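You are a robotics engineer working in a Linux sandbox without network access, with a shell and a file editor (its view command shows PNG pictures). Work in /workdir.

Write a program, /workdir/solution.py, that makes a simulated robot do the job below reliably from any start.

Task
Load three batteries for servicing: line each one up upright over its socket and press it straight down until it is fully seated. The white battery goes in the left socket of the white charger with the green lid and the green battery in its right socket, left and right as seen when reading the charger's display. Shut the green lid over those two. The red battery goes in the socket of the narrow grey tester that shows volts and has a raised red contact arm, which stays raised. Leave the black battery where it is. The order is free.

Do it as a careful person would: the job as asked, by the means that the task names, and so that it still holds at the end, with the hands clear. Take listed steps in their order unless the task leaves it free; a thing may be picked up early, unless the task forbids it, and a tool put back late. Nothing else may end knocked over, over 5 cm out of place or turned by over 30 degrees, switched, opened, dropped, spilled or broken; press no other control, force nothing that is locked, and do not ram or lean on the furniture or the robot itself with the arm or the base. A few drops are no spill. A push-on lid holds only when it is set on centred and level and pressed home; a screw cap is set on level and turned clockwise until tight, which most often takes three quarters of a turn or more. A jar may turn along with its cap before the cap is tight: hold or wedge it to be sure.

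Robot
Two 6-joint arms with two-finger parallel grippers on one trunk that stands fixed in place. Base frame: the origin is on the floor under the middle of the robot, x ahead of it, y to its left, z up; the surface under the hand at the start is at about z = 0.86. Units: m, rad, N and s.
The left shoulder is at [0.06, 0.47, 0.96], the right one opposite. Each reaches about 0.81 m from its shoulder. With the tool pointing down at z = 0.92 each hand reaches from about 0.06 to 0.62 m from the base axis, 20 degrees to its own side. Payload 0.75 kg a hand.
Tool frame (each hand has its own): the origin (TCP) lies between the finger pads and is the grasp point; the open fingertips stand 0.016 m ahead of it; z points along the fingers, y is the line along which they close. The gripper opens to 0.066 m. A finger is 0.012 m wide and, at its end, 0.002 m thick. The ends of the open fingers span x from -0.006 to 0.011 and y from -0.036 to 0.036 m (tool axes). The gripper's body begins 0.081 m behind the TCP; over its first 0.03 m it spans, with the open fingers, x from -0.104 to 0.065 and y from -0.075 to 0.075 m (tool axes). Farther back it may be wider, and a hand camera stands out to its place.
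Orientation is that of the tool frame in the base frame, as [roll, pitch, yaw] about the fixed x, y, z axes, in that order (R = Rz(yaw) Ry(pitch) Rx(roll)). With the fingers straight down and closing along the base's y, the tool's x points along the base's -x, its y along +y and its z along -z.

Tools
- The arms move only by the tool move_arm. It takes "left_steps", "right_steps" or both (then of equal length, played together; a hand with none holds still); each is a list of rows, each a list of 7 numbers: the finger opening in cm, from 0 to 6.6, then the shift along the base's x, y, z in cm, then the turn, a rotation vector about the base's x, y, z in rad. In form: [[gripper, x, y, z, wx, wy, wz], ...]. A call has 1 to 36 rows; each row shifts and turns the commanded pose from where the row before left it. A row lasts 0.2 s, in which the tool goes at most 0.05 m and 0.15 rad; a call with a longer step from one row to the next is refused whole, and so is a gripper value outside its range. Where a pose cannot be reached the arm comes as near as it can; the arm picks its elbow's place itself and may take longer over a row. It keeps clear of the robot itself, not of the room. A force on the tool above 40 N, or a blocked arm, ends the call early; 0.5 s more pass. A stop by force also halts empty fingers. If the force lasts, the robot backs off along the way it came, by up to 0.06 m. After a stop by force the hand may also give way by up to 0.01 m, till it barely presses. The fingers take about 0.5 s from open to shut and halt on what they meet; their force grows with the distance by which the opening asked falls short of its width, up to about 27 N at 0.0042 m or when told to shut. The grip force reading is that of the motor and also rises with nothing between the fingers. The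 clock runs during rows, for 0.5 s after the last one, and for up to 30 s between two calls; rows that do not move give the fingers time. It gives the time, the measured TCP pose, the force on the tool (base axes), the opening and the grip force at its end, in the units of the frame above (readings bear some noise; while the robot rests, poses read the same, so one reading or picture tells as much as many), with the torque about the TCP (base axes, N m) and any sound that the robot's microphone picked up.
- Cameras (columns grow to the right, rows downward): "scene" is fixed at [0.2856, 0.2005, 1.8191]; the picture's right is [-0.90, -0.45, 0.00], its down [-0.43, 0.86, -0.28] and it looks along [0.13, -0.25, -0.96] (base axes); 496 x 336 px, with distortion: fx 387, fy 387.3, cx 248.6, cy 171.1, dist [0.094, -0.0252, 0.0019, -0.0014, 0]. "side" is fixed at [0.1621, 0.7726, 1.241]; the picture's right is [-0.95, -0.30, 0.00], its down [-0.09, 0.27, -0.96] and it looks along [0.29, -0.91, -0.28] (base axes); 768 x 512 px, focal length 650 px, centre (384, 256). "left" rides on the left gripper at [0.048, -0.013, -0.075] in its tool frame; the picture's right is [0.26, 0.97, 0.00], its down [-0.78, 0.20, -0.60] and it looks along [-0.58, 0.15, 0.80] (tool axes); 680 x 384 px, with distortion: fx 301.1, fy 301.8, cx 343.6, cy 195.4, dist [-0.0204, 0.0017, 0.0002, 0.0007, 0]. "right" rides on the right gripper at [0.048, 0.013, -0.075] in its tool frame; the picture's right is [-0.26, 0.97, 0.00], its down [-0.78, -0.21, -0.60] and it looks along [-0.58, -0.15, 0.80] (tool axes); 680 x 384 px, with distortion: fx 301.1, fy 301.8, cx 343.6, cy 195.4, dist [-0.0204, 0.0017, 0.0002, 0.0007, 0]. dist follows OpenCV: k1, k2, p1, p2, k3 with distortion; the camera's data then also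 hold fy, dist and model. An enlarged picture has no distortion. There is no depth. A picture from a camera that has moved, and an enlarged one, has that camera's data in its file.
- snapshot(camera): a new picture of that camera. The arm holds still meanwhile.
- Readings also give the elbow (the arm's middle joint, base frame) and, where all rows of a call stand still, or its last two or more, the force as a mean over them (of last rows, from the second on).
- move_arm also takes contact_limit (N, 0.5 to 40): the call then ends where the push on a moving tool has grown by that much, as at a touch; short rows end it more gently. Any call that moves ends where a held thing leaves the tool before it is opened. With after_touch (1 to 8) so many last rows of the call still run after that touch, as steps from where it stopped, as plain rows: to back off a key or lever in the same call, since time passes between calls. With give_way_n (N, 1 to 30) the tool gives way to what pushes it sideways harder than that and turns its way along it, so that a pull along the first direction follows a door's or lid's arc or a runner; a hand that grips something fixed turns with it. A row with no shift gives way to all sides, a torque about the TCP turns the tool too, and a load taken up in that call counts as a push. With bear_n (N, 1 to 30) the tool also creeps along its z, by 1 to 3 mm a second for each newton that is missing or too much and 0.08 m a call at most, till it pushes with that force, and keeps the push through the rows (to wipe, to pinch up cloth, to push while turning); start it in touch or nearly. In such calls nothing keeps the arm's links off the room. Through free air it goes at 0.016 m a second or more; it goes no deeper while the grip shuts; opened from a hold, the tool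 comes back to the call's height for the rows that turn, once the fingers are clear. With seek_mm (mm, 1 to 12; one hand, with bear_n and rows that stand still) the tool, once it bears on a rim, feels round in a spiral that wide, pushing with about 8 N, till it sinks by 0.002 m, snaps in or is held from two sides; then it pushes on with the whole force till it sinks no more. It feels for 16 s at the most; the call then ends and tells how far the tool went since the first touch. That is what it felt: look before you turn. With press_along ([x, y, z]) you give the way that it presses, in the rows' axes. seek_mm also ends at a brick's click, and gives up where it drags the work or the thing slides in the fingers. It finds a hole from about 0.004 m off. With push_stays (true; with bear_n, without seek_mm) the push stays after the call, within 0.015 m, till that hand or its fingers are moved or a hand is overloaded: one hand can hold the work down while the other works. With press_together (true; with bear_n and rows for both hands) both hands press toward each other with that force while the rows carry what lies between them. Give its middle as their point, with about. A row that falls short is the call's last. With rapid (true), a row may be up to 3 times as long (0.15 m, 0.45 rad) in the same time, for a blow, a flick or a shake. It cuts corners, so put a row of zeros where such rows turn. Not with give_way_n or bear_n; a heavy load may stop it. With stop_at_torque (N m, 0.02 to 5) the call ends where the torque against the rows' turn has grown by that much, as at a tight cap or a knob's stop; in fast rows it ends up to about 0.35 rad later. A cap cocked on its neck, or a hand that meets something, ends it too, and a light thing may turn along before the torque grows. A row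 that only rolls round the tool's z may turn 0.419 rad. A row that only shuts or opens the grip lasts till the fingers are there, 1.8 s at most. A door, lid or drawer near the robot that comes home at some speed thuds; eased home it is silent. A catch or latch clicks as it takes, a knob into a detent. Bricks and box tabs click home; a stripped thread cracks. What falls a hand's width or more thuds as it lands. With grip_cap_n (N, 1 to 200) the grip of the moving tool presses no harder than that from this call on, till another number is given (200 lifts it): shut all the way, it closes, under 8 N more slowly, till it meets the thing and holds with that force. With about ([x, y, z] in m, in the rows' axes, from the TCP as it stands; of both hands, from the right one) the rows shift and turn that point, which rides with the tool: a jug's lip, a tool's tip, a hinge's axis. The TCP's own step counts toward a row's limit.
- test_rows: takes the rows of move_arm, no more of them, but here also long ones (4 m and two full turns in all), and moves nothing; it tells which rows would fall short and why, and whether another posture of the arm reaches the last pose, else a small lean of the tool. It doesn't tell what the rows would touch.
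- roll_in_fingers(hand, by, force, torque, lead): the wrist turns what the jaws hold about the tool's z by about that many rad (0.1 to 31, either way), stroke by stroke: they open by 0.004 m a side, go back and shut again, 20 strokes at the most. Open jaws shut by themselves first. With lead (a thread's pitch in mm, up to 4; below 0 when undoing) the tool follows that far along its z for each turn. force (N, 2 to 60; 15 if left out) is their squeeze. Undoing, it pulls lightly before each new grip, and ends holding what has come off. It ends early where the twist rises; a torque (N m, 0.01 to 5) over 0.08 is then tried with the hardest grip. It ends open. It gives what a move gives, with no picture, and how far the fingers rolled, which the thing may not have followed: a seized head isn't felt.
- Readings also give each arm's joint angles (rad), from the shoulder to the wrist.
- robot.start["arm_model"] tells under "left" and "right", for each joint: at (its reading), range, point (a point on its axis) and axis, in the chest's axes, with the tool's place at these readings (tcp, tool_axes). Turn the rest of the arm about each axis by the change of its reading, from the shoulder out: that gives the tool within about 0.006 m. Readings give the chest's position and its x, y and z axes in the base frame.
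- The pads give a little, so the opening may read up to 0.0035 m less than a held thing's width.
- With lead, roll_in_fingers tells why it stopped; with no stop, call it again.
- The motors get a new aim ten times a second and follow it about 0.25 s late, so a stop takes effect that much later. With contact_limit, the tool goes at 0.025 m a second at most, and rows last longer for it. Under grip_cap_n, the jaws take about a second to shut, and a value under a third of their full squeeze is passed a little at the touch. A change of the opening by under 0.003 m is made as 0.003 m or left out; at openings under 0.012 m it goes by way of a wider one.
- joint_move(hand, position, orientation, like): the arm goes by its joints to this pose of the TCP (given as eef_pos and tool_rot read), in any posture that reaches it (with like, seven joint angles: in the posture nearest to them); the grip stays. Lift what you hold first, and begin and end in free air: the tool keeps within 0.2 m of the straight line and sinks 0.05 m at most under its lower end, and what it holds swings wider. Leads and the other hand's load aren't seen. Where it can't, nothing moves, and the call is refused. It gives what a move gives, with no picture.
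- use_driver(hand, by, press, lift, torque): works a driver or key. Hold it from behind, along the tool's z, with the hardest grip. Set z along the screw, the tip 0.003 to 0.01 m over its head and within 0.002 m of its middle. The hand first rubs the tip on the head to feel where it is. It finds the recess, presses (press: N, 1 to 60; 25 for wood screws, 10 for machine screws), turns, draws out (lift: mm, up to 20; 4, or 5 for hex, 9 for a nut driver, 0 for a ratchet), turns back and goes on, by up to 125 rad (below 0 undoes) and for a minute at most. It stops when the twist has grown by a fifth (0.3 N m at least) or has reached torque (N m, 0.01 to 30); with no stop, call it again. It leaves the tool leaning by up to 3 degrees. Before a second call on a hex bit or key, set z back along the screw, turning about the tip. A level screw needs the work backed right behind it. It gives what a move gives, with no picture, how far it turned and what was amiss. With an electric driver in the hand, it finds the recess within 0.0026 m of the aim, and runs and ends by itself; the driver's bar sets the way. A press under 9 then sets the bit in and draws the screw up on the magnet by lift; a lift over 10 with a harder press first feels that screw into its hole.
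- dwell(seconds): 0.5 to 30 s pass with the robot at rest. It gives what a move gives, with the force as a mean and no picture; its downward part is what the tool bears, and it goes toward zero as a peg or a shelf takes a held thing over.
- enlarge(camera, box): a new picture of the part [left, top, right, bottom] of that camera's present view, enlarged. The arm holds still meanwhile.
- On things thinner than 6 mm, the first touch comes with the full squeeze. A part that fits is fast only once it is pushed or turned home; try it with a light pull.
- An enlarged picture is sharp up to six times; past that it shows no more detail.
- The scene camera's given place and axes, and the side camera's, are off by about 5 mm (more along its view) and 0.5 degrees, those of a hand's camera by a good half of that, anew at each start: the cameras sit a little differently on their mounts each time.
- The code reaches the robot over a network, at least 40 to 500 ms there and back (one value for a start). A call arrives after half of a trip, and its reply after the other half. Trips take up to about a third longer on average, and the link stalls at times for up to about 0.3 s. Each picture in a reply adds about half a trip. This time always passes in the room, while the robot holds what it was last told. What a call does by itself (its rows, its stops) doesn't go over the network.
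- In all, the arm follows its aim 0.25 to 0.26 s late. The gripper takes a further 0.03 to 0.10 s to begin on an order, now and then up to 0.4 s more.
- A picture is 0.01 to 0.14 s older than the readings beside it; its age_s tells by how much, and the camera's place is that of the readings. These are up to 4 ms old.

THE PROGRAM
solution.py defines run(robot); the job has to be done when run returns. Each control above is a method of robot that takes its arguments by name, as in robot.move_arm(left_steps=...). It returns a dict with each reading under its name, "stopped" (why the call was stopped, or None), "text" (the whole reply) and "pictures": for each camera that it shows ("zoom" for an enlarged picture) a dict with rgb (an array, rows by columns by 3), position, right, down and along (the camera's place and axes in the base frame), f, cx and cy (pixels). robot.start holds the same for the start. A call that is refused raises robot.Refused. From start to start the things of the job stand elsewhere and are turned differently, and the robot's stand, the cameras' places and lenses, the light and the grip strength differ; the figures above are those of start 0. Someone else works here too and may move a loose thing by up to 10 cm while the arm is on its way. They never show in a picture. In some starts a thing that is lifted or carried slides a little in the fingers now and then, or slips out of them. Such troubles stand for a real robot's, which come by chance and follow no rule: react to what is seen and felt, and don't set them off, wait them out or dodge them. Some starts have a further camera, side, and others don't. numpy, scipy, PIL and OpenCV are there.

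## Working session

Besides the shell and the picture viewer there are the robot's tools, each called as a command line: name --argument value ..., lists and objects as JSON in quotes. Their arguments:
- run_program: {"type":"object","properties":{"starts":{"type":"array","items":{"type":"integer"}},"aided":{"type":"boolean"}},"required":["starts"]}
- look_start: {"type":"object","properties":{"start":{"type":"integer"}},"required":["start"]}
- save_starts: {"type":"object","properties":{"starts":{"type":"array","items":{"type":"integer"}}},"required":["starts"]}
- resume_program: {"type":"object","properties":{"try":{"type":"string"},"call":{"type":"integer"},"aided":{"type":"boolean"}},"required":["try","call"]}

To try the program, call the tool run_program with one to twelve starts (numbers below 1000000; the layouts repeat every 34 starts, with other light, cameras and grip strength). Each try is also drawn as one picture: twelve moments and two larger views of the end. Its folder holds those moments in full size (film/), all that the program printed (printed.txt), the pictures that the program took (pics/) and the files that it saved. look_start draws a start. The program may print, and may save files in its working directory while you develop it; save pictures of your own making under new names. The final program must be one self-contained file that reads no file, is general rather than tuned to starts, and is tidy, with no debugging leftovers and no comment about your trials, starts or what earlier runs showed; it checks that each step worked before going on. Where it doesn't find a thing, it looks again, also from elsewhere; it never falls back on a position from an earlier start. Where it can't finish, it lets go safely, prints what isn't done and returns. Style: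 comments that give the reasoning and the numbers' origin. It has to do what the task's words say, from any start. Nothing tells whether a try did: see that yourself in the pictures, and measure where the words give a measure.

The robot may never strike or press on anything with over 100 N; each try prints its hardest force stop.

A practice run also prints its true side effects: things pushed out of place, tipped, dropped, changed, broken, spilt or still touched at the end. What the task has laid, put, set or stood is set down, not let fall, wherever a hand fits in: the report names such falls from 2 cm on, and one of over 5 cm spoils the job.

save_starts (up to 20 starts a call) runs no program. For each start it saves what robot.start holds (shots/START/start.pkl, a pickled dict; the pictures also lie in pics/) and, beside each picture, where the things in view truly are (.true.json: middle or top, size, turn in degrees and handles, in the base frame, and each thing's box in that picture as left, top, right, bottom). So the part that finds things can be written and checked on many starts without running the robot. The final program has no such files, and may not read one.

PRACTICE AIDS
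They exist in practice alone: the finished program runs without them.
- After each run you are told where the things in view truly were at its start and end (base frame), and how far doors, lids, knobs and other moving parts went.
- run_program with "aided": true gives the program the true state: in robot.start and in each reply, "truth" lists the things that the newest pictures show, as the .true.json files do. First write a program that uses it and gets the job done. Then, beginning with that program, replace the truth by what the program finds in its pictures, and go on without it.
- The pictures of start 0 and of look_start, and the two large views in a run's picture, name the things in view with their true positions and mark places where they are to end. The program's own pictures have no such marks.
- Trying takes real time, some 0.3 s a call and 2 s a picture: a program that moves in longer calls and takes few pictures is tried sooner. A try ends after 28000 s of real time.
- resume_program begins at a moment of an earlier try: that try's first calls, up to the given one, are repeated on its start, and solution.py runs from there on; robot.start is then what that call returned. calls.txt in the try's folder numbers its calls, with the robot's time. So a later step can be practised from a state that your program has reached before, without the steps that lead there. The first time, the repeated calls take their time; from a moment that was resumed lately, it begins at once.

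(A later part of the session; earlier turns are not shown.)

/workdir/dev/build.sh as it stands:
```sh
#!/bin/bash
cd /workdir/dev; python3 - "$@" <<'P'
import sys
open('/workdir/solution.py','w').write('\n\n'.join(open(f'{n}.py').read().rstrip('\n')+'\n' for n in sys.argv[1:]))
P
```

```bash
cd /workdir; ls; ls dev; wc -l dev/p_*.py; cat dev/mk.sh dev/inj.sh
```

```text
dev
lay.py
lay2.py
pics
runs
shots
solution.py
start0
an1.py
an2.py
base0.py
batfit.py
build.sh
ed.py
fing.py
fing2.py
fing3.py
fitdims.py
genfit.py
good_012.py
good_014.py
good_015.py
inj.sh
j1.py
j2.py
kin.py
lg.sh
load.py
mk.sh
mont.py
p_bench.py
p_debug.py
p_find.py
p_geom.py
p_hand.py
p_head.py
p_job.py
p_plan.py
p_shapes.py
p_things.py
p_view.py
rep.py
sum.py
t2.py
t3.py
t4.py
t_bench.py
t_find.py
t_plan.py
t_plan2.py
tl.py
tools.py
x1.py
x2.py
x3.py
  153 dev/p_bench.py
  126 dev/p_debug.py
  123 dev/p_find.py
   49 dev/p_geom.py
  175 dev/p_hand.py
   11 dev/p_head.py
  256 dev/p_job.py
  151 dev/p_plan.py
  108 dev/p_shapes.py
   84 dev/p_things.py
  221 dev/p_view.py
 1457 total
#!/bin/bash
/workdir/dev/build.sh p_head p_geom p_shapes p_view p_things p_hand p_find p_bench p_plan p_job "$@"; python3 -c "import ast;ast.parse(open('/workdir/solution.py').read())"; python3 -m pyflakes /workdir/solution.py 2>/dev/null | head
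#!/bin/bash
# inj.sh 'python dict': build with debug and that injection
/workdir/dev/mk.sh p_debug; sed -i "s/^INJECT={}/INJECT=$1/" /workdir/solution.py
```

```bash
cd /workdir; cat dev/p_head.py dev/p_geom.py dev/p_shapes.py dev/p_view.py dev/p_things.py
```

```text
import collections
import copy
import itertools

import cv2
import numpy as np
from scipy.linalg import block_diag
from scipy.ndimage import gaussian_filter1d
from scipy.optimize import linear_sum_assignment
from scipy.spatial import ConvexHull, cKDTree
from scipy.spatial.transform import Rotation
# ----------------------------------------------------------------------------------------------
# Geometry
# ----------------------------------------------------------------------------------------------
UP = np.array([0.0, 0.0, 1.0])


def unit(v):
    v = np.asarray(v, float)
    return v / np.maximum(np.linalg.norm(v, axis=-1, keepdims=True), 1e-12)


def turn(vector):
    return Rotation.from_rotvec(vector).as_matrix()


def turn_of(matrix):
    return Rotation.from_matrix(matrix).as_rotvec()


def about_y(a):
    return np.array([[np.cos(a), 0, np.sin(a)], [0, 1, 0], [-np.sin(a), 0, np.cos(a)]])


def about_z(a):
    return np.array([[np.cos(a), -np.sin(a), 0], [np.sin(a), np.cos(a), 0], [0, 0, 1]])


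class Pose:
    """A rigid placement: pose(x) = R x + p."""

    def __init__(self, p=(0, 0, 0), R=np.eye(3)):
        self.p, self.R = np.array(p, float), np.array(R, float)

    def __call__(self, points):
        return np.asarray(points, float) @ self.R.T + self.p

    def __matmul__(self, other):
        return Pose(self(other.p), self.R @ other.R)

    def inv(self):
        return Pose(-self.R.T @ self.p, self.R.T)

    def shifted(self, d):
        return Pose(self.p + d, self.R)

    def nudged(self, step, pivot):
        """Shifted by step[:3] and turned by the rotation vector step[3:] about the point pivot."""
        R = turn(step[3:])
        return Pose(pivot + R @ (self.p - pivot) + step[:3], R @ self.R)
# ----------------------------------------------------------------------------------------------
# Shapes: each can be hit by rays, and gives its outline as seen from a point
# ----------------------------------------------------------------------------------------------
def spaced(a, b, step):
    n = max(1, int(np.linalg.norm(b - a) / step))
    return a + np.outer((np.arange(n) + 0.5) / n, b - a)


class Hull:
    """A convex solid, given by its corners, with its edges rounded by `bevel`."""

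    def __init__(self, corners, colour, bevel=0.0, weight=1.0, pose=None):
        self.colour, self.bevel, self.weight, self.pose = colour, bevel, weight, pose or Pose()
        corners = np.array(corners, float)
        hull = ConvexHull(corners)
        self.corners, planes = corners, hull.equations
        self.hull = corners + bevel * np.sign(corners - corners.mean(0))  # corners that enclose it
        self.edges = [(corners[np.intersect1d(hull.simplices[i], hull.simplices[j])], planes[[i, j]])
                      for i, near in enumerate(hull.neighbors) for j in near
                      if j > i and planes[i, :3] @ planes[j, :3] < 0.999]
        self.planes = np.unique(planes.round(7), axis=0) - [0, 0, 0, bevel]
        if bevel:
            # A chamfer along each edge stands for its rounding when rays are cast.
            normals = unit([faces[:, :3].sum(0) for _, faces in self.edges])
            offsets = -(corners @ normals.T).max(0) - bevel
            self.planes = np.vstack([self.planes, np.c_[normals, offsets]])

    def placed(self, pose):
        twin = copy.copy(self)
        twin.pose = pose @ self.pose
        return twin

    def middle(self):
        return self.pose(self.corners.mean(0))

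    def gap(self, points):
        """How far the points lie outside the solid, at least (below zero: inside)."""
        return (self.pose.inv()(points) @ self.planes[:, :3].T + self.planes[:, 3]).max(-1)

    def hit(self, eye, rays):
        """Distance along each ray to the solid (inf for a miss)."""
        height = self.planes[:, :3] @ self.pose.inv()(eye) + self.planes[:, 3]
        slope = rays @ self.pose.R @ self.planes[:, :3].T
        t = -height / np.where(slope == 0, 1e-12, slope)
        enter, leave = np.where(slope < 0, t, 0).max(1), np.where(slope < 0, np.inf, t).min(1)
        return np.where(enter < leave, enter, np.inf)

    def outline(self, eye, step):
        """Points of the silhouette, and the outward normal at each."""
        eye, points, normals = self.pose.inv()(eye), [], []
        for (a, b), faces in self.edges:
            facing = faces[:, :3] @ eye + faces[:, 3] - self.bevel
            if facing[0] * facing[1] < 0:
                n = unit(np.cross(b - a, eye - a))
                n *= np.sign(n @ (a - self.corners.mean(0)))
                line = spaced(a, b, step) + self.bevel * n
                points.append(line)
                normals.append(np.tile(n, (len(line), 1)))
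        return self.pose(np.vstack(points)), np.vstack(normals) @ self.pose.R.T


def box(xs, ys, zs, colour, bevel=0.0, weight=1.0, pose=None):
    spans = [(low + bevel, high - bevel) for low, high in (xs, ys, zs)]
    return Hull(list(itertools.product(*spans)), colour, bevel, weight, pose)


class Rod(Hull):
    """A round solid along z."""

    def __init__(self, radius, zs, colour, weight=1.0, pose=None):
        self.radius, self.zs = radius, zs
        self.colour, self.weight, self.pose = colour, weight, pose or Pose()
        self.corners = np.outer(zs, UP)
        a = np.arange(24) * np.pi / 12
        self.hull = np.vstack([np.c_[radius * np.cos(a), radius * np.sin(a), 0 * a + z] for z in zs])
        self.planes = np.vstack([np.c_[np.cos(a), np.sin(a), 0 * a, 0 * a - radius],
                                 [[0, 0, -1, zs[0]], [0, 0, 1, -zs[1]]]])

    def outline(self, eye, step):
        eye, r = self.pose.inv()(eye), self.radius
        toward, half = np.arctan2(eye[1], eye[0]), np.arccos(min(1.0, r / np.hypot(*eye[:2])))
        points, normals = [], []
        for a in (toward - half, toward + half):
            n = np.array([np.cos(a), np.sin(a), 0])
            points.append(spaced(r * n + self.zs[0] * UP, r * n + self.zs[1] * UP, step))
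            normals.append(np.tile(n, (len(points[-1]), 1)))
        # Of an end that faces the eye the far arc is silhouette, of one that doesn't the near arc.
        for z, out in zip(self.zs, (-1, 1)):
            faces = (eye[2] - z) * out > 0
            middle, span = (toward + np.pi, np.pi - half) if faces else (toward, half)
            count = max(3, int(2 * span * r / step))
            a = middle + span * ((np.arange(count) + 0.5) / count * 2 - 1)
            rim = np.c_[r * np.cos(a), r * np.sin(a), 0 * a + z]
            n = unit(np.cross(np.c_[-np.sin(a), np.cos(a), 0 * a], eye - rim))
            points.append(rim)
            normals.append(n * np.sign(((rim - np.mean(self.zs) * UP) * n).sum(1))[:, None])
        return self.pose(np.vstack(points)), np.vstack(normals) @ self.pose.R.T


def cast(shapes, eye, rays):
    """For each ray the distance to the first shape it meets, and that shape's index (-1: none)."""
    depths = np.array([s.hit(eye, rays) for s in shapes])
    nearest = depths.min(0)
    return nearest, np.where(np.isfinite(nearest), depths.argmin(0), -1)


def gaps(shapes, points):
    return np.min([shape.gap(points) for shape in shapes], axis=0)
# ----------------------------------------------------------------------------------------------
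# Pictures
# ----------------------------------------------------------------------------------------------
def tones(rgb, wood):
    """Red, and the excess of green and of blue over it, all relative to the bench's colour. Shadows on
    the bench change only the first, while white and steel show in the last, bright or shaded."""
    relative = (np.asarray(rgb, np.float32) / np.asarray(wood, np.float32))
    return relative - relative[..., :1] * np.float32([0, 1, 1])


class View:
    """A picture without its lens distortion, and the camera's pose as given with it."""

    def __init__(self, picture):
        rgb = np.ascontiguousarray(picture["rgb"]).astype(np.float32)
        self.f = np.array([picture["f"], picture.get("fy", picture["f"])], float)
        self.centre = np.array([picture["cx"], picture["cy"]]) - 0.5  # pixel middles lie at +0.5
        self.size = np.array(rgb.shape[1::-1])
        self.valid = np.ones(rgb.shape[:2], bool)
        if picture.get("dist") is not None:
            K = np.array([[self.f[0], 0, self.centre[0]], [0, self.f[1], self.centre[1]], [0, 0, 1]])
            maps = cv2.initUndistortRectifyMap(K, np.array(picture["dist"], float), None, K,
                                               tuple(int(n) for n in self.size), cv2.CV_32FC1)
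            rgb = cv2.remap(rgb, *maps, cv2.INTER_CUBIC, borderMode=cv2.BORDER_REPLICATE)
            self.valid = np.all([(m >= 0) & (m <= n - 1) for m, n in zip(maps, self.size)], axis=0)
        self.rgb = np.clip(rgb, 0, 255)
        u, _, vt = np.linalg.svd(np.array([picture["right"], picture["down"], picture["along"]]).T)
        self.given = Pose(picture["position"], u @ vt)
        self._slopes = {}
        # Light and colour cast differ from camera to camera, so colours are judged against the bench's.
        warmth = np.log((self.rgb[..., :2] + 5) / (self.rgb[..., 1:] + 5))
        woody = np.all((warmth > [0.08, 0.2]) & (warmth < [0.45, 0.65]), axis=2) & (self.rgb[..., 0] > 70)
        self.wood = np.median(self.rgb[woody], axis=0) if woody.mean() > 0.02 else np.array(WOOD, float)
        self.tones = tones(self.rgb, self.wood)
        r, g, b = np.moveaxis(cv2.GaussianBlur(self.tones, (0, 0), 0.7), -1, 0)
        red, green = (g < -0.2 * r) & (r > 0.25), (g > 0.15 * r + 0.04) & (g > b + 0.1 * r)
        black = (r < 0.42) & ~red & ~green
        white = (b > 0.2 * r) & ~black & ~red & ~green
        self.labels = np.select([white, green, red, black], range(4), BARE)  # indices into COLOURS

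    def pixels(self, local):
        """Where points in the camera's frame show."""
        return local[..., :2] / np.maximum(local[..., 2:], 1e-4) * self.f + self.centre

    def rays(self, pixels):
        flat = (np.asarray(pixels, float) - self.centre) / self.f
        return unit(np.concatenate([flat, np.ones_like(flat[..., :1])], axis=-1))

    def shows(self, pixels, margin=3):
        inside = np.all((pixels >= margin) & (pixels <= self.size - 1 - margin), axis=-1)
        at = np.clip(pixels, 0, self.size - 1).astype(int)
        return inside & self.valid[at[..., 1], at[..., 0]]

    def at(self, image, local):
        """The values of an image of this size where points in the camera's frame show."""
        column, row = np.moveaxis(np.rint(np.clip(self.pixels(local), 0, self.size - 1)).astype(int), -1, 0)
        return image[row, column]

    def cover(self, shapes):
        """Which pixels show one of these shapes (in the camera's frame)."""
        mask = np.zeros(self.labels.shape, np.uint8)
        for shape in shapes:
            corners = shape.pose(shape.hull)
            corners[:, 2] = corners[:, 2].clip(0.005)
            cv2.fillConvexPoly(mask, cv2.convexHull(np.rint(self.pixels(corners)).astype(np.int32)), 1)
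        return mask > 0

    def slopes(self, blur):
        """Colour gradients (x then y, three channels each) of the picture blurred by so many pixels.

        They are relative to the local brightness and saturate at about a 25 % step, so that an edge
        counts alike in any light and a strong edge cannot outvote several fair ones.
        """
        if blur not in self._slopes:
            smooth = cv2.GaussianBlur(self.tones, (0, 0), blur)
            g = np.dstack([cv2.Sobel(smooth, -1, 1, 0), cv2.Sobel(smooth, -1, 0, 1)]) * (2.5 * blur / 8)
            knee = 0.25 * (cv2.GaussianBlur(smooth[..., 0], (0, 0), 2 * blur) + 0.3)
            self._slopes[blur] = g / np.sqrt((g * g).sum(2) + knee * knee)[..., None]
        return self._slopes[blur]


def sample(image, pixels):
    """Bilinear values of the image at pixels (any leading shape); zero outside it."""
    flat = pixels.reshape(-1, 2).astype(np.float32)
    grid = np.zeros((-(-len(flat) // 1000) * 1000, 2), np.float32)  # remap takes no long rows
    grid[:len(flat)] = flat
    values = cv2.remap(image, grid.reshape(-1, 1000, 2), None, cv2.INTER_LINEAR)
    return values.reshape(len(grid), -1)[:len(flat)].reshape(*pixels.shape[:-1], -1)


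class Edges:
    """The visible outline points of some shapes (in the camera's frame), with the colour step expected
    across each. `others` may hide them or lie behind them; where nothing does, the bench shows. Beside
    a shape whose colour is None any step will do."""

    def __init__(self, view, shapes, others=(), spacing=5.0):
        eye, everything = np.zeros(3), [*shapes, *others]
        parts = [(i, *s.outline(eye, spacing * np.linalg.norm(s.middle()) / view.f[0]))
                 for i, s in enumerate(shapes) if s.weight and s.middle()[2] > 0.015]
        parts = parts or [(0, np.zeros((0, 3)), np.zeros((0, 3)))]
        owner = np.concatenate([np.full(len(p), i) for i, p, _ in parts])
        points, outward = (np.vstack([part[k] for part in parts]) for k in (1, 2))
        pixels = view.pixels(points)
        normals = unit(outward[:, :2] / view.f)
        keep = (points[:, 2] > 0.015) & view.shows(pixels)
        owner, points, pixels, normals = owner[keep], points[keep], pixels[keep], normals[keep]
        # An outline point shows if its own shape lies just inside it and nothing nearer just outside.
        _, inner = cast(everything, eye, view.rays(pixels - 1.2 * normals))
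        depth, outer = cast(everything, eye, view.rays(pixels + 1.2 * normals))
        colours = tones([s.colour or [np.nan] * 3 for s in everything] + [WOOD], WOOD)
        step = colours[outer] - colours[owner]
        contrast = np.linalg.norm(step, axis=1) / (np.linalg.norm(colours[outer] + colours[owner], axis=1) + 0.5)
        step, contrast = np.nan_to_num(step), np.nan_to_num(contrast, nan=1.0)
        keep = (inner == owner) & (depth > np.linalg.norm(points, axis=1) - 0.0025) & (contrast > 0.08)
        self.owner, self.points, self.pixels, self.normals = owner[keep], points[keep], pixels[keep], normals[keep]
        self.step = unit(step[keep])
        self.weight = np.array([s.weight for s in shapes])[self.owner] * np.minimum(1, contrast[keep] / 0.2)

    def __len__(self):
        return len(self.points)

    def expected_part(self, slopes):
        """How much of the colour slopes across the outline (..., point, colour) is as expected."""
        return np.where(self.step.any(1), (slopes * self.step).sum(-1), np.linalg.norm(slopes, axis=-1))

    def agreement(self, view, blur, pixels):
        """How well the picture's gradients at these pixels match the outline, point by point (1 at best)."""
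        at = np.rint(np.clip(pixels, 0, view.size - 1)).astype(int)
        seen = view.slopes(blur)[at[..., 1], at[..., 0]]
        across = seen[..., :3] * self.normals[:, :1] + seen[..., 3:] * self.normals[:, 1:]
        return self.expected_part(across) * np.all(np.abs(at - pixels) < 1, axis=-1)

    def offsets(self, view, reach):
        """How far along its normal the picture's edge lies from each point, and how clear it is (0 to 1)."""
        t = np.arange(-reach - 3, reach + 3.01, 0.5)
        line = self.pixels[:, None] + t[:, None] * self.normals[:, None]
        side = self.normals[:, None, ::-1] * [1, -1]
        colour = sum(sample(view.tones, line + k * side) for k in range(-2, 3)) / 5
        slope = gaussian_filter1d(colour, 2.0, axis=1, order=1, mode="nearest") * 2
        along = self.expected_part(slope.swapaxes(0, 1)).T
        strength = along.clip(0) * (along / (np.linalg.norm(slope, axis=2) + 1e-6)) ** 2
        peak = (strength[:, 1:-1] >= strength[:, :-2]) & (strength[:, 1:-1] > strength[:, 2:])
        knee = 0.025 * (gaussian_filter1d(colour[..., 0], 4.0, axis=1, mode="nearest") + 0.5)
        clear = (strength ** 2 / (strength ** 2 + knee ** 2))[:, 1:-1] * peak * (np.abs(t[1:-1]) <= reach)
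        clear *= view.shows(line[:, 1:-1], 2)
        best = (clear * np.exp(-0.5 * (t[1:-1] / reach) ** 2)).argmax(1)
        rows = np.arange(len(self))
        a, b, c = (along[rows, best + k] for k in range(3))
        fine = np.clip(0.5 * (a - c) / np.minimum(a - 2 * b + c, -1e-6), -1, 1)
        return t[best + 1] + 0.5 * fine, clear[rows, best]

    def jacobian(self, view, pivot):
        """Pixels along the normal for a shift, and a turn about pivot, of the shapes (camera axes)."""
        m = self.normals * view.f
        g = np.c_[m, -(m * self.points[:, :2]).sum(1) / self.points[:, 2]] / self.points[:, 2:]
        return np.hstack([g, np.cross(self.points - pivot, g)])


Fit = collections.namedtuple("Fit", "pose share count")


def refine(view, shapes, pose, prior, sigma, others=(), reaches=(8, 5, 3, 2, 2), pivot=(0, 0, 0), swell=0.3):
    """Fit the pose (in the camera's frame) of a set of shapes to the picture's edges.

    sigma: how far the pose may lie from `prior`, as three shifts and three turns in the shapes' own
    axes about their point `pivot`. swell: by how many pixels the whole outline may look too wide or
    too narrow. Gives the pose, the share of the outline found within 1.5 pixels of it, and the number
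    of outline points.
    """
    share, count = 0.0, 0
    for reach in reaches:
        edges = Edges(view, placed(shapes, pose), others)
        count = len(edges)
        if count < 8:
            return Fit(pose, 0.0, count)
        gap, clear = edges.offsets(view, reach)
        axes, centre = block_diag(prior.R, prior.R), pose(pivot)
        J = np.c_[edges.jacobian(view, centre) @ axes, np.ones(count)]
        off = np.r_[np.r_[centre - prior(pivot), turn_of(pose.R @ prior.R.T)] @ axes, 0]
        stiff, step = 1 / np.square([*sigma, swell]), np.zeros(7)
        # Neighbouring points share their errors, so each counts as being good to a pixel only.
        for scale in np.array([1.0, 0.6, 0.4, 0.3, 0.3]) * reach:
            w = edges.weight * clear / (1 + ((gap - J @ step) / scale) ** 2) ** 2
            step = np.linalg.solve(J.T @ (w[:, None] * J) + np.diag(stiff), J.T @ (w * gap) - stiff * off)
        pose = pose.nudged(axes @ step[:6], centre)
        share = np.average(clear * (np.abs(gap - J @ step) < 1.5), weights=edges.weight)
    return Fit(pose, share, count)


def sweep(view, shapes, poses, shifts, others=()):
    """Try each pose with each shift (all in the camera's frame; the shifts form a regular grid).
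    Gives the best shifted pose for each, the one whose outline agrees most with the picture first."""
    found = []
    for pose in poses:
        pitch = np.linalg.norm(shifts[1] - shifts[0]) * view.f[0] / np.linalg.norm(pose.p)
        blur = float(np.clip(np.round(0.7 * pitch), 1, 5))
        edges = Edges(view, placed(shapes, pose), others, spacing=2 + 2 * blur)
        if len(edges) >= 6:
            scores = edges.agreement(view, blur, view.pixels(edges.points + shifts[:, None])) @ edges.weight
            found.append((scores.max() / np.sqrt(edges.weight.sum()), pose.shifted(shifts[scores.argmax()])))
    return [pose for _, pose in sorted(found, key=lambda pair: -pair[0])]


def grid(radii, step):
    """Points on a regular grid that reaches so far from the origin along x, y and z."""
    return step * np.array(list(itertools.product(*(range(-n, n + 1) for n in np.rint(np.divide(radii, step)).astype(int)))))


def track(view, shapes, guesses, shifts, sigma, others=(), pivot=(0, 0, 0), swell=0.3):
    """Fit shapes that are expected at the first guess, but may be near any guess moved by any shift."""
    expected = guesses[0]
    fits = [refine(view, shapes, pose, expected, sigma, others, pivot=pivot, swell=swell)
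            for pose in [expected, *sweep(view, shapes, guesses, shifts, others)[:3]]]
    return max(fits, key=lambda fit: fit.share * np.sqrt(fit.count))


def skin(shapes, step):
    """Points about `step` apart on the surface of these shapes."""
    corners = np.vstack([shape.pose(shape.hull) for shape in shapes])
    points = (corners.min(0) + corners.max(0)) / 2 + grid(np.ptp(corners, axis=0) / 2 + step, step)
    return points[np.abs(gaps(shapes, points)) <= step / 2]
# ----------------------------------------------------------------------------------------------
# The things of the job. Sizes are measured on enlarged pictures; colours are as they show when
# the bench shows as WOOD.
# ----------------------------------------------------------------------------------------------
BENCH = 0.86  # the height of the bench, as the task gives it
WOOD, DARK, STEEL = (175, 135, 85), (38, 34, 31), (165, 158, 150)
SLEEVES = {"white": (190, 178, 162), "green": (52, 100, 42), "red": (150, 35, 25), "black": (35, 31, 27)}
COLOURS, BARE = list(SLEEVES), 4  # what a pixel may show: one of these colours, or else bare bench
CELL_RADIUS, CELL_LENGTH = 0.007, 0.050
FLOOR, RIM = 0.022, 0.044  # a socket's floor and rim over the bench; its 18 mm leave 2 mm a side
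HINGE, LID_OPEN = np.array([0.062, 0.0, 0.076]), np.radians(100)

# A device's x runs from its display to its hinge, so whoever reads the display has +y on the left.
SOCKETS = {"white": ("charger", np.array([0.02, 0.03, FLOOR])),
           "green": ("charger", np.array([0.02, -0.03, FLOOR])),
           "red": ("tester", np.array([0.02, 0.0, FLOOR]))}


def mm(*values):
    return np.array(values, float) / 1000


def battery_shapes(colour, shaded=False):
    """Body, label, cap and top; z rises from the foot. In the open the cap's metal looks like the bench.
    In the hand's shadow the cap and a white sleeve may be lighter or darker than what is behind them."""
    sleeve = None if shaded and colour == "white" else SLEEVES[colour]
    cap, top = (None, None) if shaded else (WOOD, STEEL)
    return [Rod(0.0068, mm(0.4, 36.2), sleeve), Rod(0.00725, mm(3, 33), sleeve),
            Rod(0.00675, mm(36.2, 47.3), cap), Rod(0.0065, mm(47.3, 47.7), top, weight=0.5)]


def socket_shape(colour):
    return box(mm(-12.9, 12.9), mm(-12.9, 12.9), (0, RIM - FLOOR), DARK, 0.0008, pose=Pose(SOCKETS[colour][1]))


def lid_shapes(angle):
    hinge = Pose(HINGE, about_y(angle) @ about_z(np.pi))
    return [box(mm(0.7, 62.2), mm(-49.6, 49.6), mm(-3.1, 4.3), SLEEVES["green"], 0.002, 0.5, hinge),
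            box(mm(62, 78.3), mm(-24.8, 24.8), mm(-1.9, 3.4), DARK, 0.0015, 0.5, hinge)]


def charger_shapes():
    """Sockets, case, plinth (its shadow blurs its outline), hinge wall and display."""
    return [socket_shape("white"), socket_shape("green"),
            box(mm(-65, 65), mm(-65, 65), mm(5.6, 22), (195, 182, 168), 0.0048),
            box(mm(-65, 65), mm(-65, 65), mm(2, 9.8), DARK, 0.001, 0.3),
            box(mm(51.5, 64), mm(-49.3, 49.3), mm(20, 73.2), (170, 160, 150), 0.002),
            box(mm(-53.3, -30), mm(-32.4, 51.2), mm(21.9, 22.4), (8, 14, 6))]


def tester_shapes():
    """Socket, case, plinth, post, display, contact arm and test button."""
    hinge = Pose(mm(62, 0, 79), about_y(LID_OPEN) @ about_z(np.pi))
    return [socket_shape("red"), box(mm(-70, 70), mm(-42.4, 42.4), mm(5.6, 22), (118, 108, 102), 0.0024),
            box(mm(-70, 70), mm(-43, 43), mm(2, 9.8), DARK, 0.001, 0.3),
            box(mm(56.1, 67.9), mm(-11.8, 11.8), mm(22, 75.7), DARK, 0.0015),
            box(mm(-60.8, -34.9), mm(-20.2, 42.3), mm(21.9, 22.4), (160, 160, 130)),
            box(mm(-3.7, 66.9), mm(-9.8, 9.8), mm(-2.5, 2.8), SLEEVES["red"], 0.0015, 0.5, hinge),
            Rod(0.0087, mm(22, 27.5), SLEEVES["red"], pose=Pose(mm(-18, -28, 0)))]


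def finger_shapes(gap):
    """Each finger's wedge, knuckle and root in the tool's frame, for that reading of the gap."""
    shapes = []
    for side in (1, -1):
        def across(*span):
            return sorted(side * (gap / 2 + mm(*span)))
        wedge = [*itertools.product(mm(-2.9, 7.4), across(1, 2.8), [0.020]),
                 *itertools.product(mm(-20.5, 17.5), across(5.7, 24.9), [-0.030])]
        shapes += [Hull(wedge, DARK),
                   Rod(0.0099, across(6, 27.4), DARK, 0.0, Pose(mm(17.7, 0, -48.8), turn([-np.pi / 2, 0, 0]))),
                   box(mm(-21, 20), across(6, 25), mm(-81, -29), DARK, weight=0.0)]
    return shapes


def wrist_shapes():
    """Camera, finger rail, the block opposite the camera, and wrist, in the tool's frame."""
    spans = [((30, 66), (-28, 28), (-100, -66)), ((-35, 35), (-75, 75), (-115, -81)),
             ((-112, -30), (-22, 22), (-140, -90)), ((-40, 40), (-40, 40), (-240, -110))]
    return [box(*(mm(*span) for span in block), DARK) for block in spans]


def placed(shapes, pose):
    return [shape.placed(pose) for shape in shapes]
```

```bash
cd /workdir; cat dev/p_hand.py dev/p_find.py
```

```text
# ----------------------------------------------------------------------------------------------
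# Arms
# ----------------------------------------------------------------------------------------------
UPPER_ARM, FOREARM, WRIST_TO_TCP = 0.3059, 0.300, 0.200  # from the arm model's joint points


class Setback(Exception):
    """A step did not work out; the hands retire and the bench is surveyed anew."""


def tool_axes(heading, tilt):
    """The tool's orientation with level jaws, leaning by `tilt` from straight down toward `heading`."""
    return about_z(heading) @ about_y(-tilt) @ np.diag([-1.0, 1.0, -1.0])


class Hand:
    """One arm. Its joints lie up to 4 degrees off their readings, so every pose here is the read one
    corrected by the joints' `offsets` and by `shift`, which the hand's camera keeps up to date."""

    def __init__(self, robot, readings, name):
        self.robot, self.readings, self.name = robot, readings, name
        side = 1 if name == "left" else -1
        self.shoulder = np.array([0.06, 0.47 * side, 0.96])
        along, right = unit([-0.577, 0.1528 * side, 0.8022]), unit([0.256 * side, 0.9667, 0])
        self.mount = Pose([0.048, -0.013 * side, -0.075], np.c_[right, np.cross(along, right), along])
        # Parked, the hand hangs over the robot's own base, where it hides none of the bench.
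        self.parking = Pose([0.11, 0.2 * side, 1.12], tool_axes(-1.3 * side, 0))
        self.offsets, self.shift, self.calibrated = np.zeros(6), np.zeros(3), False
        self.opening = self.read("finger_gap")
        self.held, self.colour = None, None  # the battery between the fingers: its pose in the tool's frame

    def read(self, key):
        return np.array(self.readings[f"{self.name}_{key}"], float)

    def forearm(self, reading):
        """For a pose as it is read: the way from shoulder to wrist, and the forearm's axes (z along it)."""
        wrist = reading.p - WRIST_TO_TCP * reading.R[:, 2] - self.shoulder
        span = np.linalg.norm(wrist)
        droop = np.arccos(np.clip((span ** 2 + FOREARM ** 2 - UPPER_ARM ** 2) / (2 * span * FOREARM), -1, 1))
        return wrist, about_z(np.arctan2(wrist[1], wrist[0])) @ about_y(np.arccos(wrist[2] / span) + droop)

    def levers(self, reading):
        """How far the tool shifts and turns for a radian at each of the six joints."""
        wrist, axes = self.forearm(reading)
        across, along, tool = axes[:, 1], axes[:, 2], reading.R[:, 2]
        turns = np.array([UP, across, across, along, unit(np.cross(along, tool)), tool])
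        pivots = self.shoulder + np.array([0 * UP, 0 * UP, wrist - FOREARM * along, wrist, wrist, wrist])
        return np.hstack([np.cross(turns, reading.p - pivots), turns]).T

    def error(self, reading):
        return self.levers(reading) @ self.offsets + [*self.shift, 0, 0, 0]

    def reading(self):
        return Pose(self.read("eef_pos"), Rotation.from_euler("xyz", self.read("tool_rot")).as_matrix())

    def as_read(self, pose):
        """What the readings will be when the tool has this pose."""
        return pose.nudged(-self.error(pose), pose.p)

    def pose(self):
        reading = self.reading()
        return reading.nudged(self.error(reading), reading.p)

    def camera(self):
        return self.pose() @ self.mount

    def correct(self, camera):
        """Take the camera's pose as a picture has shown it. The turn is put down to the joints, and the
        shift to the scene camera, by which all places were found."""
        now, true = self.pose(), camera @ self.mount.inv()
        self.offsets = self.offsets + np.linalg.lstsq(self.levers(self.reading()),
                                                      [0, 0, 0, *turn_of(true.R @ now.R.T)], rcond=0.01)[0]
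        self.shift = self.shift + true.p - self.pose().p

    def bearing(self, point):
        return np.arctan2(*(point - self.shoulder)[1::-1])

    def heading(self, pose):
        """Which way the tool faces, counted to within half a turn of the way from the shoulder."""
        bearing = self.bearing(pose.p)
        x, y, _ = about_z(-bearing) @ pose.R[:, 1]
        return bearing + np.arctan2(-x, y)

    def way(self, a, b, step):
        """Poses from a (left out) to b, at most `step` metres and 3 * step radians apart. The tool swings
        round by the side that does not wind the wrist up."""
        swing = self.heading(b) - self.heading(a)
        tip = turn_of(about_z(-swing) @ b.R @ a.R.T)
        length = max(np.linalg.norm(b.p - a.p), np.hypot(swing, np.linalg.norm(tip)) / 3)
        count = max(1, int(np.ceil(length / step)))
        return [Pose(a.p + s * (b.p - a.p), about_z(s * swing) @ turn(s * tip) @ a.R)
                for s in np.arange(1, count + 1) / count]

    def posture(self, pose):
        """For a tool pose: the wrist's distance from the shoulder, and the wrist's three angles."""
        reading = self.as_read(pose)
        wrist, axes = self.forearm(reading)
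        M = axes.T @ reading.R
        return (np.linalg.norm(wrist), np.arctan2(M[1, 2], M[0, 2]), np.arccos(np.clip(M[2, 2], -1, 1)),
                np.arctan2(M[2, 1], -M[2, 0]))

    def strain(self, poses):
        """A cost that grows as the worst of these poses nears the arm's limits: 0.606 m of reach, a
        straight wrist (where the forearm would whirl), and the ends of the wrist's joints."""
        span, roll, bend, twist = np.array([self.posture(pose) for pose in poses]).T
        nearness = [(span - 0.57) / 0.015, (0.24 - span) / 0.03, (0.45 - bend) / 0.15, (bend - 1.9) / 0.15,
                    (np.abs(roll) - 1.3) / 0.6, (np.abs(twist) - 1.6) / 0.65]
        worst = np.max(nearness, axis=1).clip(0)
        return np.inf if worst.max() > 1.9 else np.sum(worst ** 2)

    def follow(self, poses, still=1):
        """Play rows through these poses, counted from where the hand is; False if it fell short."""
        poses = [self.as_read(pose) for pose in (self.pose(), *poses)]
        grip = float(np.clip(100 * self.opening, 0, 6.6))
        rows = [[grip, *(100 * (b.p - a.p)).tolist(), *turn_of(b.R @ a.R.T).tolist()]
                for a, b in zip(poses, poses[1:])] + [[grip, 0, 0, 0, 0, 0, 0]] * still
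        for first in range(0, len(rows), 36):
            reply = self.robot.move_arm(**{f"{self.name}_steps": rows[first:first + 36]})
            self.readings.update(reply)
            if self.held and self.read("finger_gap") < CELL_RADIUS:
                self.held, self.colour = None, None
                raise Setback(f"the battery has slipped out of the {self.name} hand")
            if reply["stopped"]:
                raise Setback(f"the {self.name} arm was stopped: {reply['stopped']}")
            if any("out of reach" in key for key in reply):
                return False
        return True

    def glide(self, *targets, step=0.01):
        poses = [self.pose(), *targets]
        return self.follow([pose for a, b in zip(poses, poses[1:]) for pose in self.way(a, b, step)])

    def settle(self, target, near, step=0.008, tries=6):
        """Go until the readings are within `near` of the target. Friction leaves the joints short of
        their aim, so what is missing is asked for again."""
        for left in range(tries, -1, -1):
            now = self.pose()
            if np.all(np.abs(target.p - now.p) <= near) and np.linalg.norm(turn_of(target.R @ now.R.T)) < 0.03:
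                return True
            if left:
                self.glide(target, step=step)
        return False

    def creep(self, start, target, step=0.006):
        """Follow a line closely and slowly. When the shoulder reverses it sticks for about 25 mm of the
        way, so that the tool would dip by as much in a single move toward the robot."""
        for pose in self.way(start, target, step):
            self.glide(pose, step=0.0015)
            self.settle(pose, 0.0035, step=0.002, tries=4)

    def set_fingers(self, opening):
        self.opening = opening
        self.follow([], still=4)

    def look(self):
        return take(self.robot, self.name)

    def fingers(self):
        return placed(finger_shapes(self.read("finger_gap")), self.mount.inv())

    def load(self):
        return placed(battery_shapes(self.colour), self.mount.inv() @ self.held) if self.held else []

    def find_mount(self, view):
        """The camera sits some 3 mm off its given place, and more along its view; the open fingers show how."""
        fit = track(view, finger_shapes(self.read("finger_gap")), [self.mount.inv()], grid(mm(12, 12, 24), 0.0012),
                    [0.004] * 3 + [0.005] * 3, pivot=self.mount.p)
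        if fit.share < 0.6:
            raise Setback(f"the {self.name} camera does not make out its fingers")
        self.mount = fit.pose.inv()


def take(robot, camera, box=None):
    reply = robot.snapshot(camera=camera) if box is None else robot.enlarge(camera=camera, box=[int(n) for n in box])
    return View(reply["pictures"][camera if box is None else "zoom"])
# ----------------------------------------------------------------------------------------------
# Finding things in a picture. `camera` is the camera's pose and `scenery` the shapes of other
# things that are known, both in the base frame.
# ----------------------------------------------------------------------------------------------
FREE, FIXED = 1.0, 1e-4  # spreads for what a fit may and may not change
MIDDLE = np.array([0.0, 0.0, CELL_LENGTH / 2])  # of a battery, in its own frame


def find_device(view, camera, shapes, last):
    """Fit a device where it was last seen or, failing that, anywhere in reach with its display more or
    less toward the robot."""
    eye = camera.inv()

    def fit_at(pose):
        fit = refine(view, shapes, pose, pose, (0.01, 0.01, FIXED, FIXED, FIXED, 0.2), reaches=(4, 3, 2, 2))
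        return fit._replace(pose=camera @ fit.pose)

    fits = [fit_at(eye @ last)] if last else []
    if not fits or fits[0].share < 0.7:
        guesses = [eye @ Pose([0.5, 0, BENCH] + spot, about_z(yaw))
                   for spot in grid((0.16, 0.32, 0), 0.16) for yaw in np.radians(np.arange(-50, 51, 10))]
        fits += map(fit_at, sweep(view, shapes, guesses, grid((0.08, 0.08, 0), 0.005) @ eye.R.T)[:5])
    return max(fits, key=lambda fit: fit.share * fit.count, default=Fit(None, 0.0, 0))


def find_lid(view, charger):
    """The angle of the lid of a charger at this pose (camera frame). The hinge holds nothing, so the lid is
    open, shut, or propped at 32 degrees on a battery that stands on the rim of its socket."""
    def share(angle):
        return refine(view, lid_shapes(angle), charger, charger, [FIXED] * 6, reaches=(2,),
                      others=placed(charger_shapes(), charger)).share

    return max((LID_OPEN, 0.0, np.radians(32)), key=share)


def likeness(view, middles, axis, covered):
    """How far the colours round each of these middles are those of a battery along `axis` (camera frame):
    a sleeve of one colour, a steel top, and bench all round except where `covered` by a known thing.
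    Gives that (0 to 1), and for each colour how many pixels of the sleeve speak for it."""
    sight = unit(middles)
    side = unit(np.cross(axis, sight))
    front, rise = np.cross(axis, side), np.cross(sight, side)
    facing = -sight @ axis
    slant = np.sqrt(1 - facing ** 2)
    sleeve = [middles + (h - MIDDLE[2]) * axis + CELL_RADIUS * (np.cos(a) * front + np.sin(a) * side)
              for h in mm(4, 13, 22, 31) for a in (-0.95, -0.45, 0, 0.45, 0.95)]
    ring = np.arange(8) * np.pi / 4
    top = [middles + (0.0477 - MIDDLE[2]) * axis + 0.0045 * (np.cos(a) * front + np.sin(a) * side) for a in ring]
    margin = 0.0035
    length = (MIDDLE[2] * slant + CELL_RADIUS * np.abs(facing) + margin)[:, None]
    around = [middles + u * length * rise + v * (CELL_RADIUS + margin) * side
              for u, v in [(-1, 0), (1, 0), *itertools.product((-0.8, -0.3, 0.3, 0.8), (-1, 1))]]
    sleeve, top, around = np.array(sleeve), np.array(top), np.array(around)
    own = np.array([(view.at(view.labels, sleeve) == k).mean(0) for k in range(len(COLOURS))]).T
    # Half of a coloured sleeve may be white print, and a quarter of the white one black print.
    votes = (own * [1, 3, 3, 1.7]) ** 2
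    votes *= own.sum(1, keepdims=True) / (votes.sum(1, keepdims=True) + 1e-9)
    steel = (view.at(view.labels, top) == COLOURS.index("white")).mean(0)
    near = view.at(view.labels, around)
    free = ((near == BARE) | view.at(covered, around) & (near != votes.argmax(1))).mean(0)
    sleeve_area, top_area = 0.036 * 2 * CELL_RADIUS * slant, np.pi * CELL_RADIUS ** 2 * facing.clip(0)
    # The top counts double: it is always lit, while a white sleeve in the shade looks like the bench.
    score = (sleeve_area * own.sum(1) + 2 * top_area * steel) / (sleeve_area + 2 * top_area) * free ** 2
    whole = view.shows(view.pixels(np.vstack([sleeve, top])), 0).all(0)
    return score * whole, votes * (sleeve_area * (view.f[0] / np.linalg.norm(middles, axis=1)) ** 2)[:, None]


class Cell:
    """What looks like a battery at rest: its pose, how much it looks like one (0 to 1), and for each
    colour how many pixels of its sleeve have shown it."""

    def __init__(self, pose, quality, votes):
        self.pose, self.quality, self.votes = pose, quality, votes
        self.doubts = 0  # how often a hand's camera has failed to see it there

    def belief(self, colour):
        """Seen from straight above a battery shows no sleeve, and may then be of any colour."""
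        return self.quality * 0.4 ** self.doubts * (self.votes[COLOURS.index(colour)] + 10) / (self.votes.sum() + 40)

    def middle(self):
        return self.pose(MIDDLE)

    def stands(self):
        return self.pose.R[2, 2] > 0.7


def find_cells(view, camera, spots, scenery, fallen):
    """The batteries that stand at any of these spots of the bench, or lie there if any may have `fallen`."""
    eye = camera.inv()
    others = placed(scenery, eye)
    covered = view.cover(others)
    spots = spots[view.shows(view.pixels(eye(spots + CELL_RADIUS * UP)), -50)]
    spots = spots[gaps(scenery, spots + CELL_RADIUS * UP) > CELL_RADIUS / 2]
    seeds = []
    for R in [np.eye(3)] + [about_z(a) @ about_y(np.pi / 2) for a in np.arange(16 * fallen) * np.pi / 8]:
        stands = R[2, 2] > 0.5
        middles = eye(spots + (MIDDLE[2] if stands else CELL_RADIUS) * UP)
        middles = middles[stands | (view.at(view.labels, middles) != BARE)]
        scores, _ = likeness(view, middles, eye.R @ R[:, 2], covered)
        middles, scores = middles[scores > 0.3], scores[scores > 0.3]
        seen = cast(others, np.zeros(3), unit(middles))[0] > np.linalg.norm(middles, axis=1)
        seeds += [(score, Pose(middle - eye.R @ R @ MIDDLE, eye.R @ R), stands)
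                  for score, middle in zip(scores[seen], middles[seen])]

    def overlap(a, b):
        return np.linalg.norm(np.cross(a(MIDDLE), unit(b(MIDDLE)))) < 2 * CELL_RADIUS

    tried, found = [], []
    for _, pose, stands in sorted(seeds, key=lambda seed: -seed[0]):
        if any(overlap(pose, other) and pose.R[:, 2] @ other.R[:, 2] > 0.5 for other in tried):
            continue
        tried.append(pose)
        votes = likeness(view, pose(MIDDLE)[None], pose.R[:, 2], covered)[1][0]
        if not stands and COLOURS[votes.argmax()] == "black":
            continue  # that one is never handled, and a bend of cord looks much like it
        # It may shift along the bench and turn about the vertical; the camera's height is less sure.
        sigma = (0.01, 0.01, 0.004, 0.01, 0.01, FIXED) if stands else (0.004, 0.01, 0.01, 0.3, 0.01, FIXED)
        fit = refine(view, battery_shapes(COLOURS[votes.argmax()]), pose, pose, sigma, others, (5, 3, 2, 2), MIDDLE)
        score, votes = likeness(view, fit.pose(MIDDLE)[None], fit.pose.R[:, 2], covered)
        if fit.share > 0.35 and fit.share * score[0] > 0.25:
            found.append((fit.share * score[0], fit.pose, votes[0]))
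    return [Cell(camera @ pose, quality, votes) for quality, pose, votes in found
            if not any(overlap(pose, other) for better, other, _ in found if better > quality)]
```

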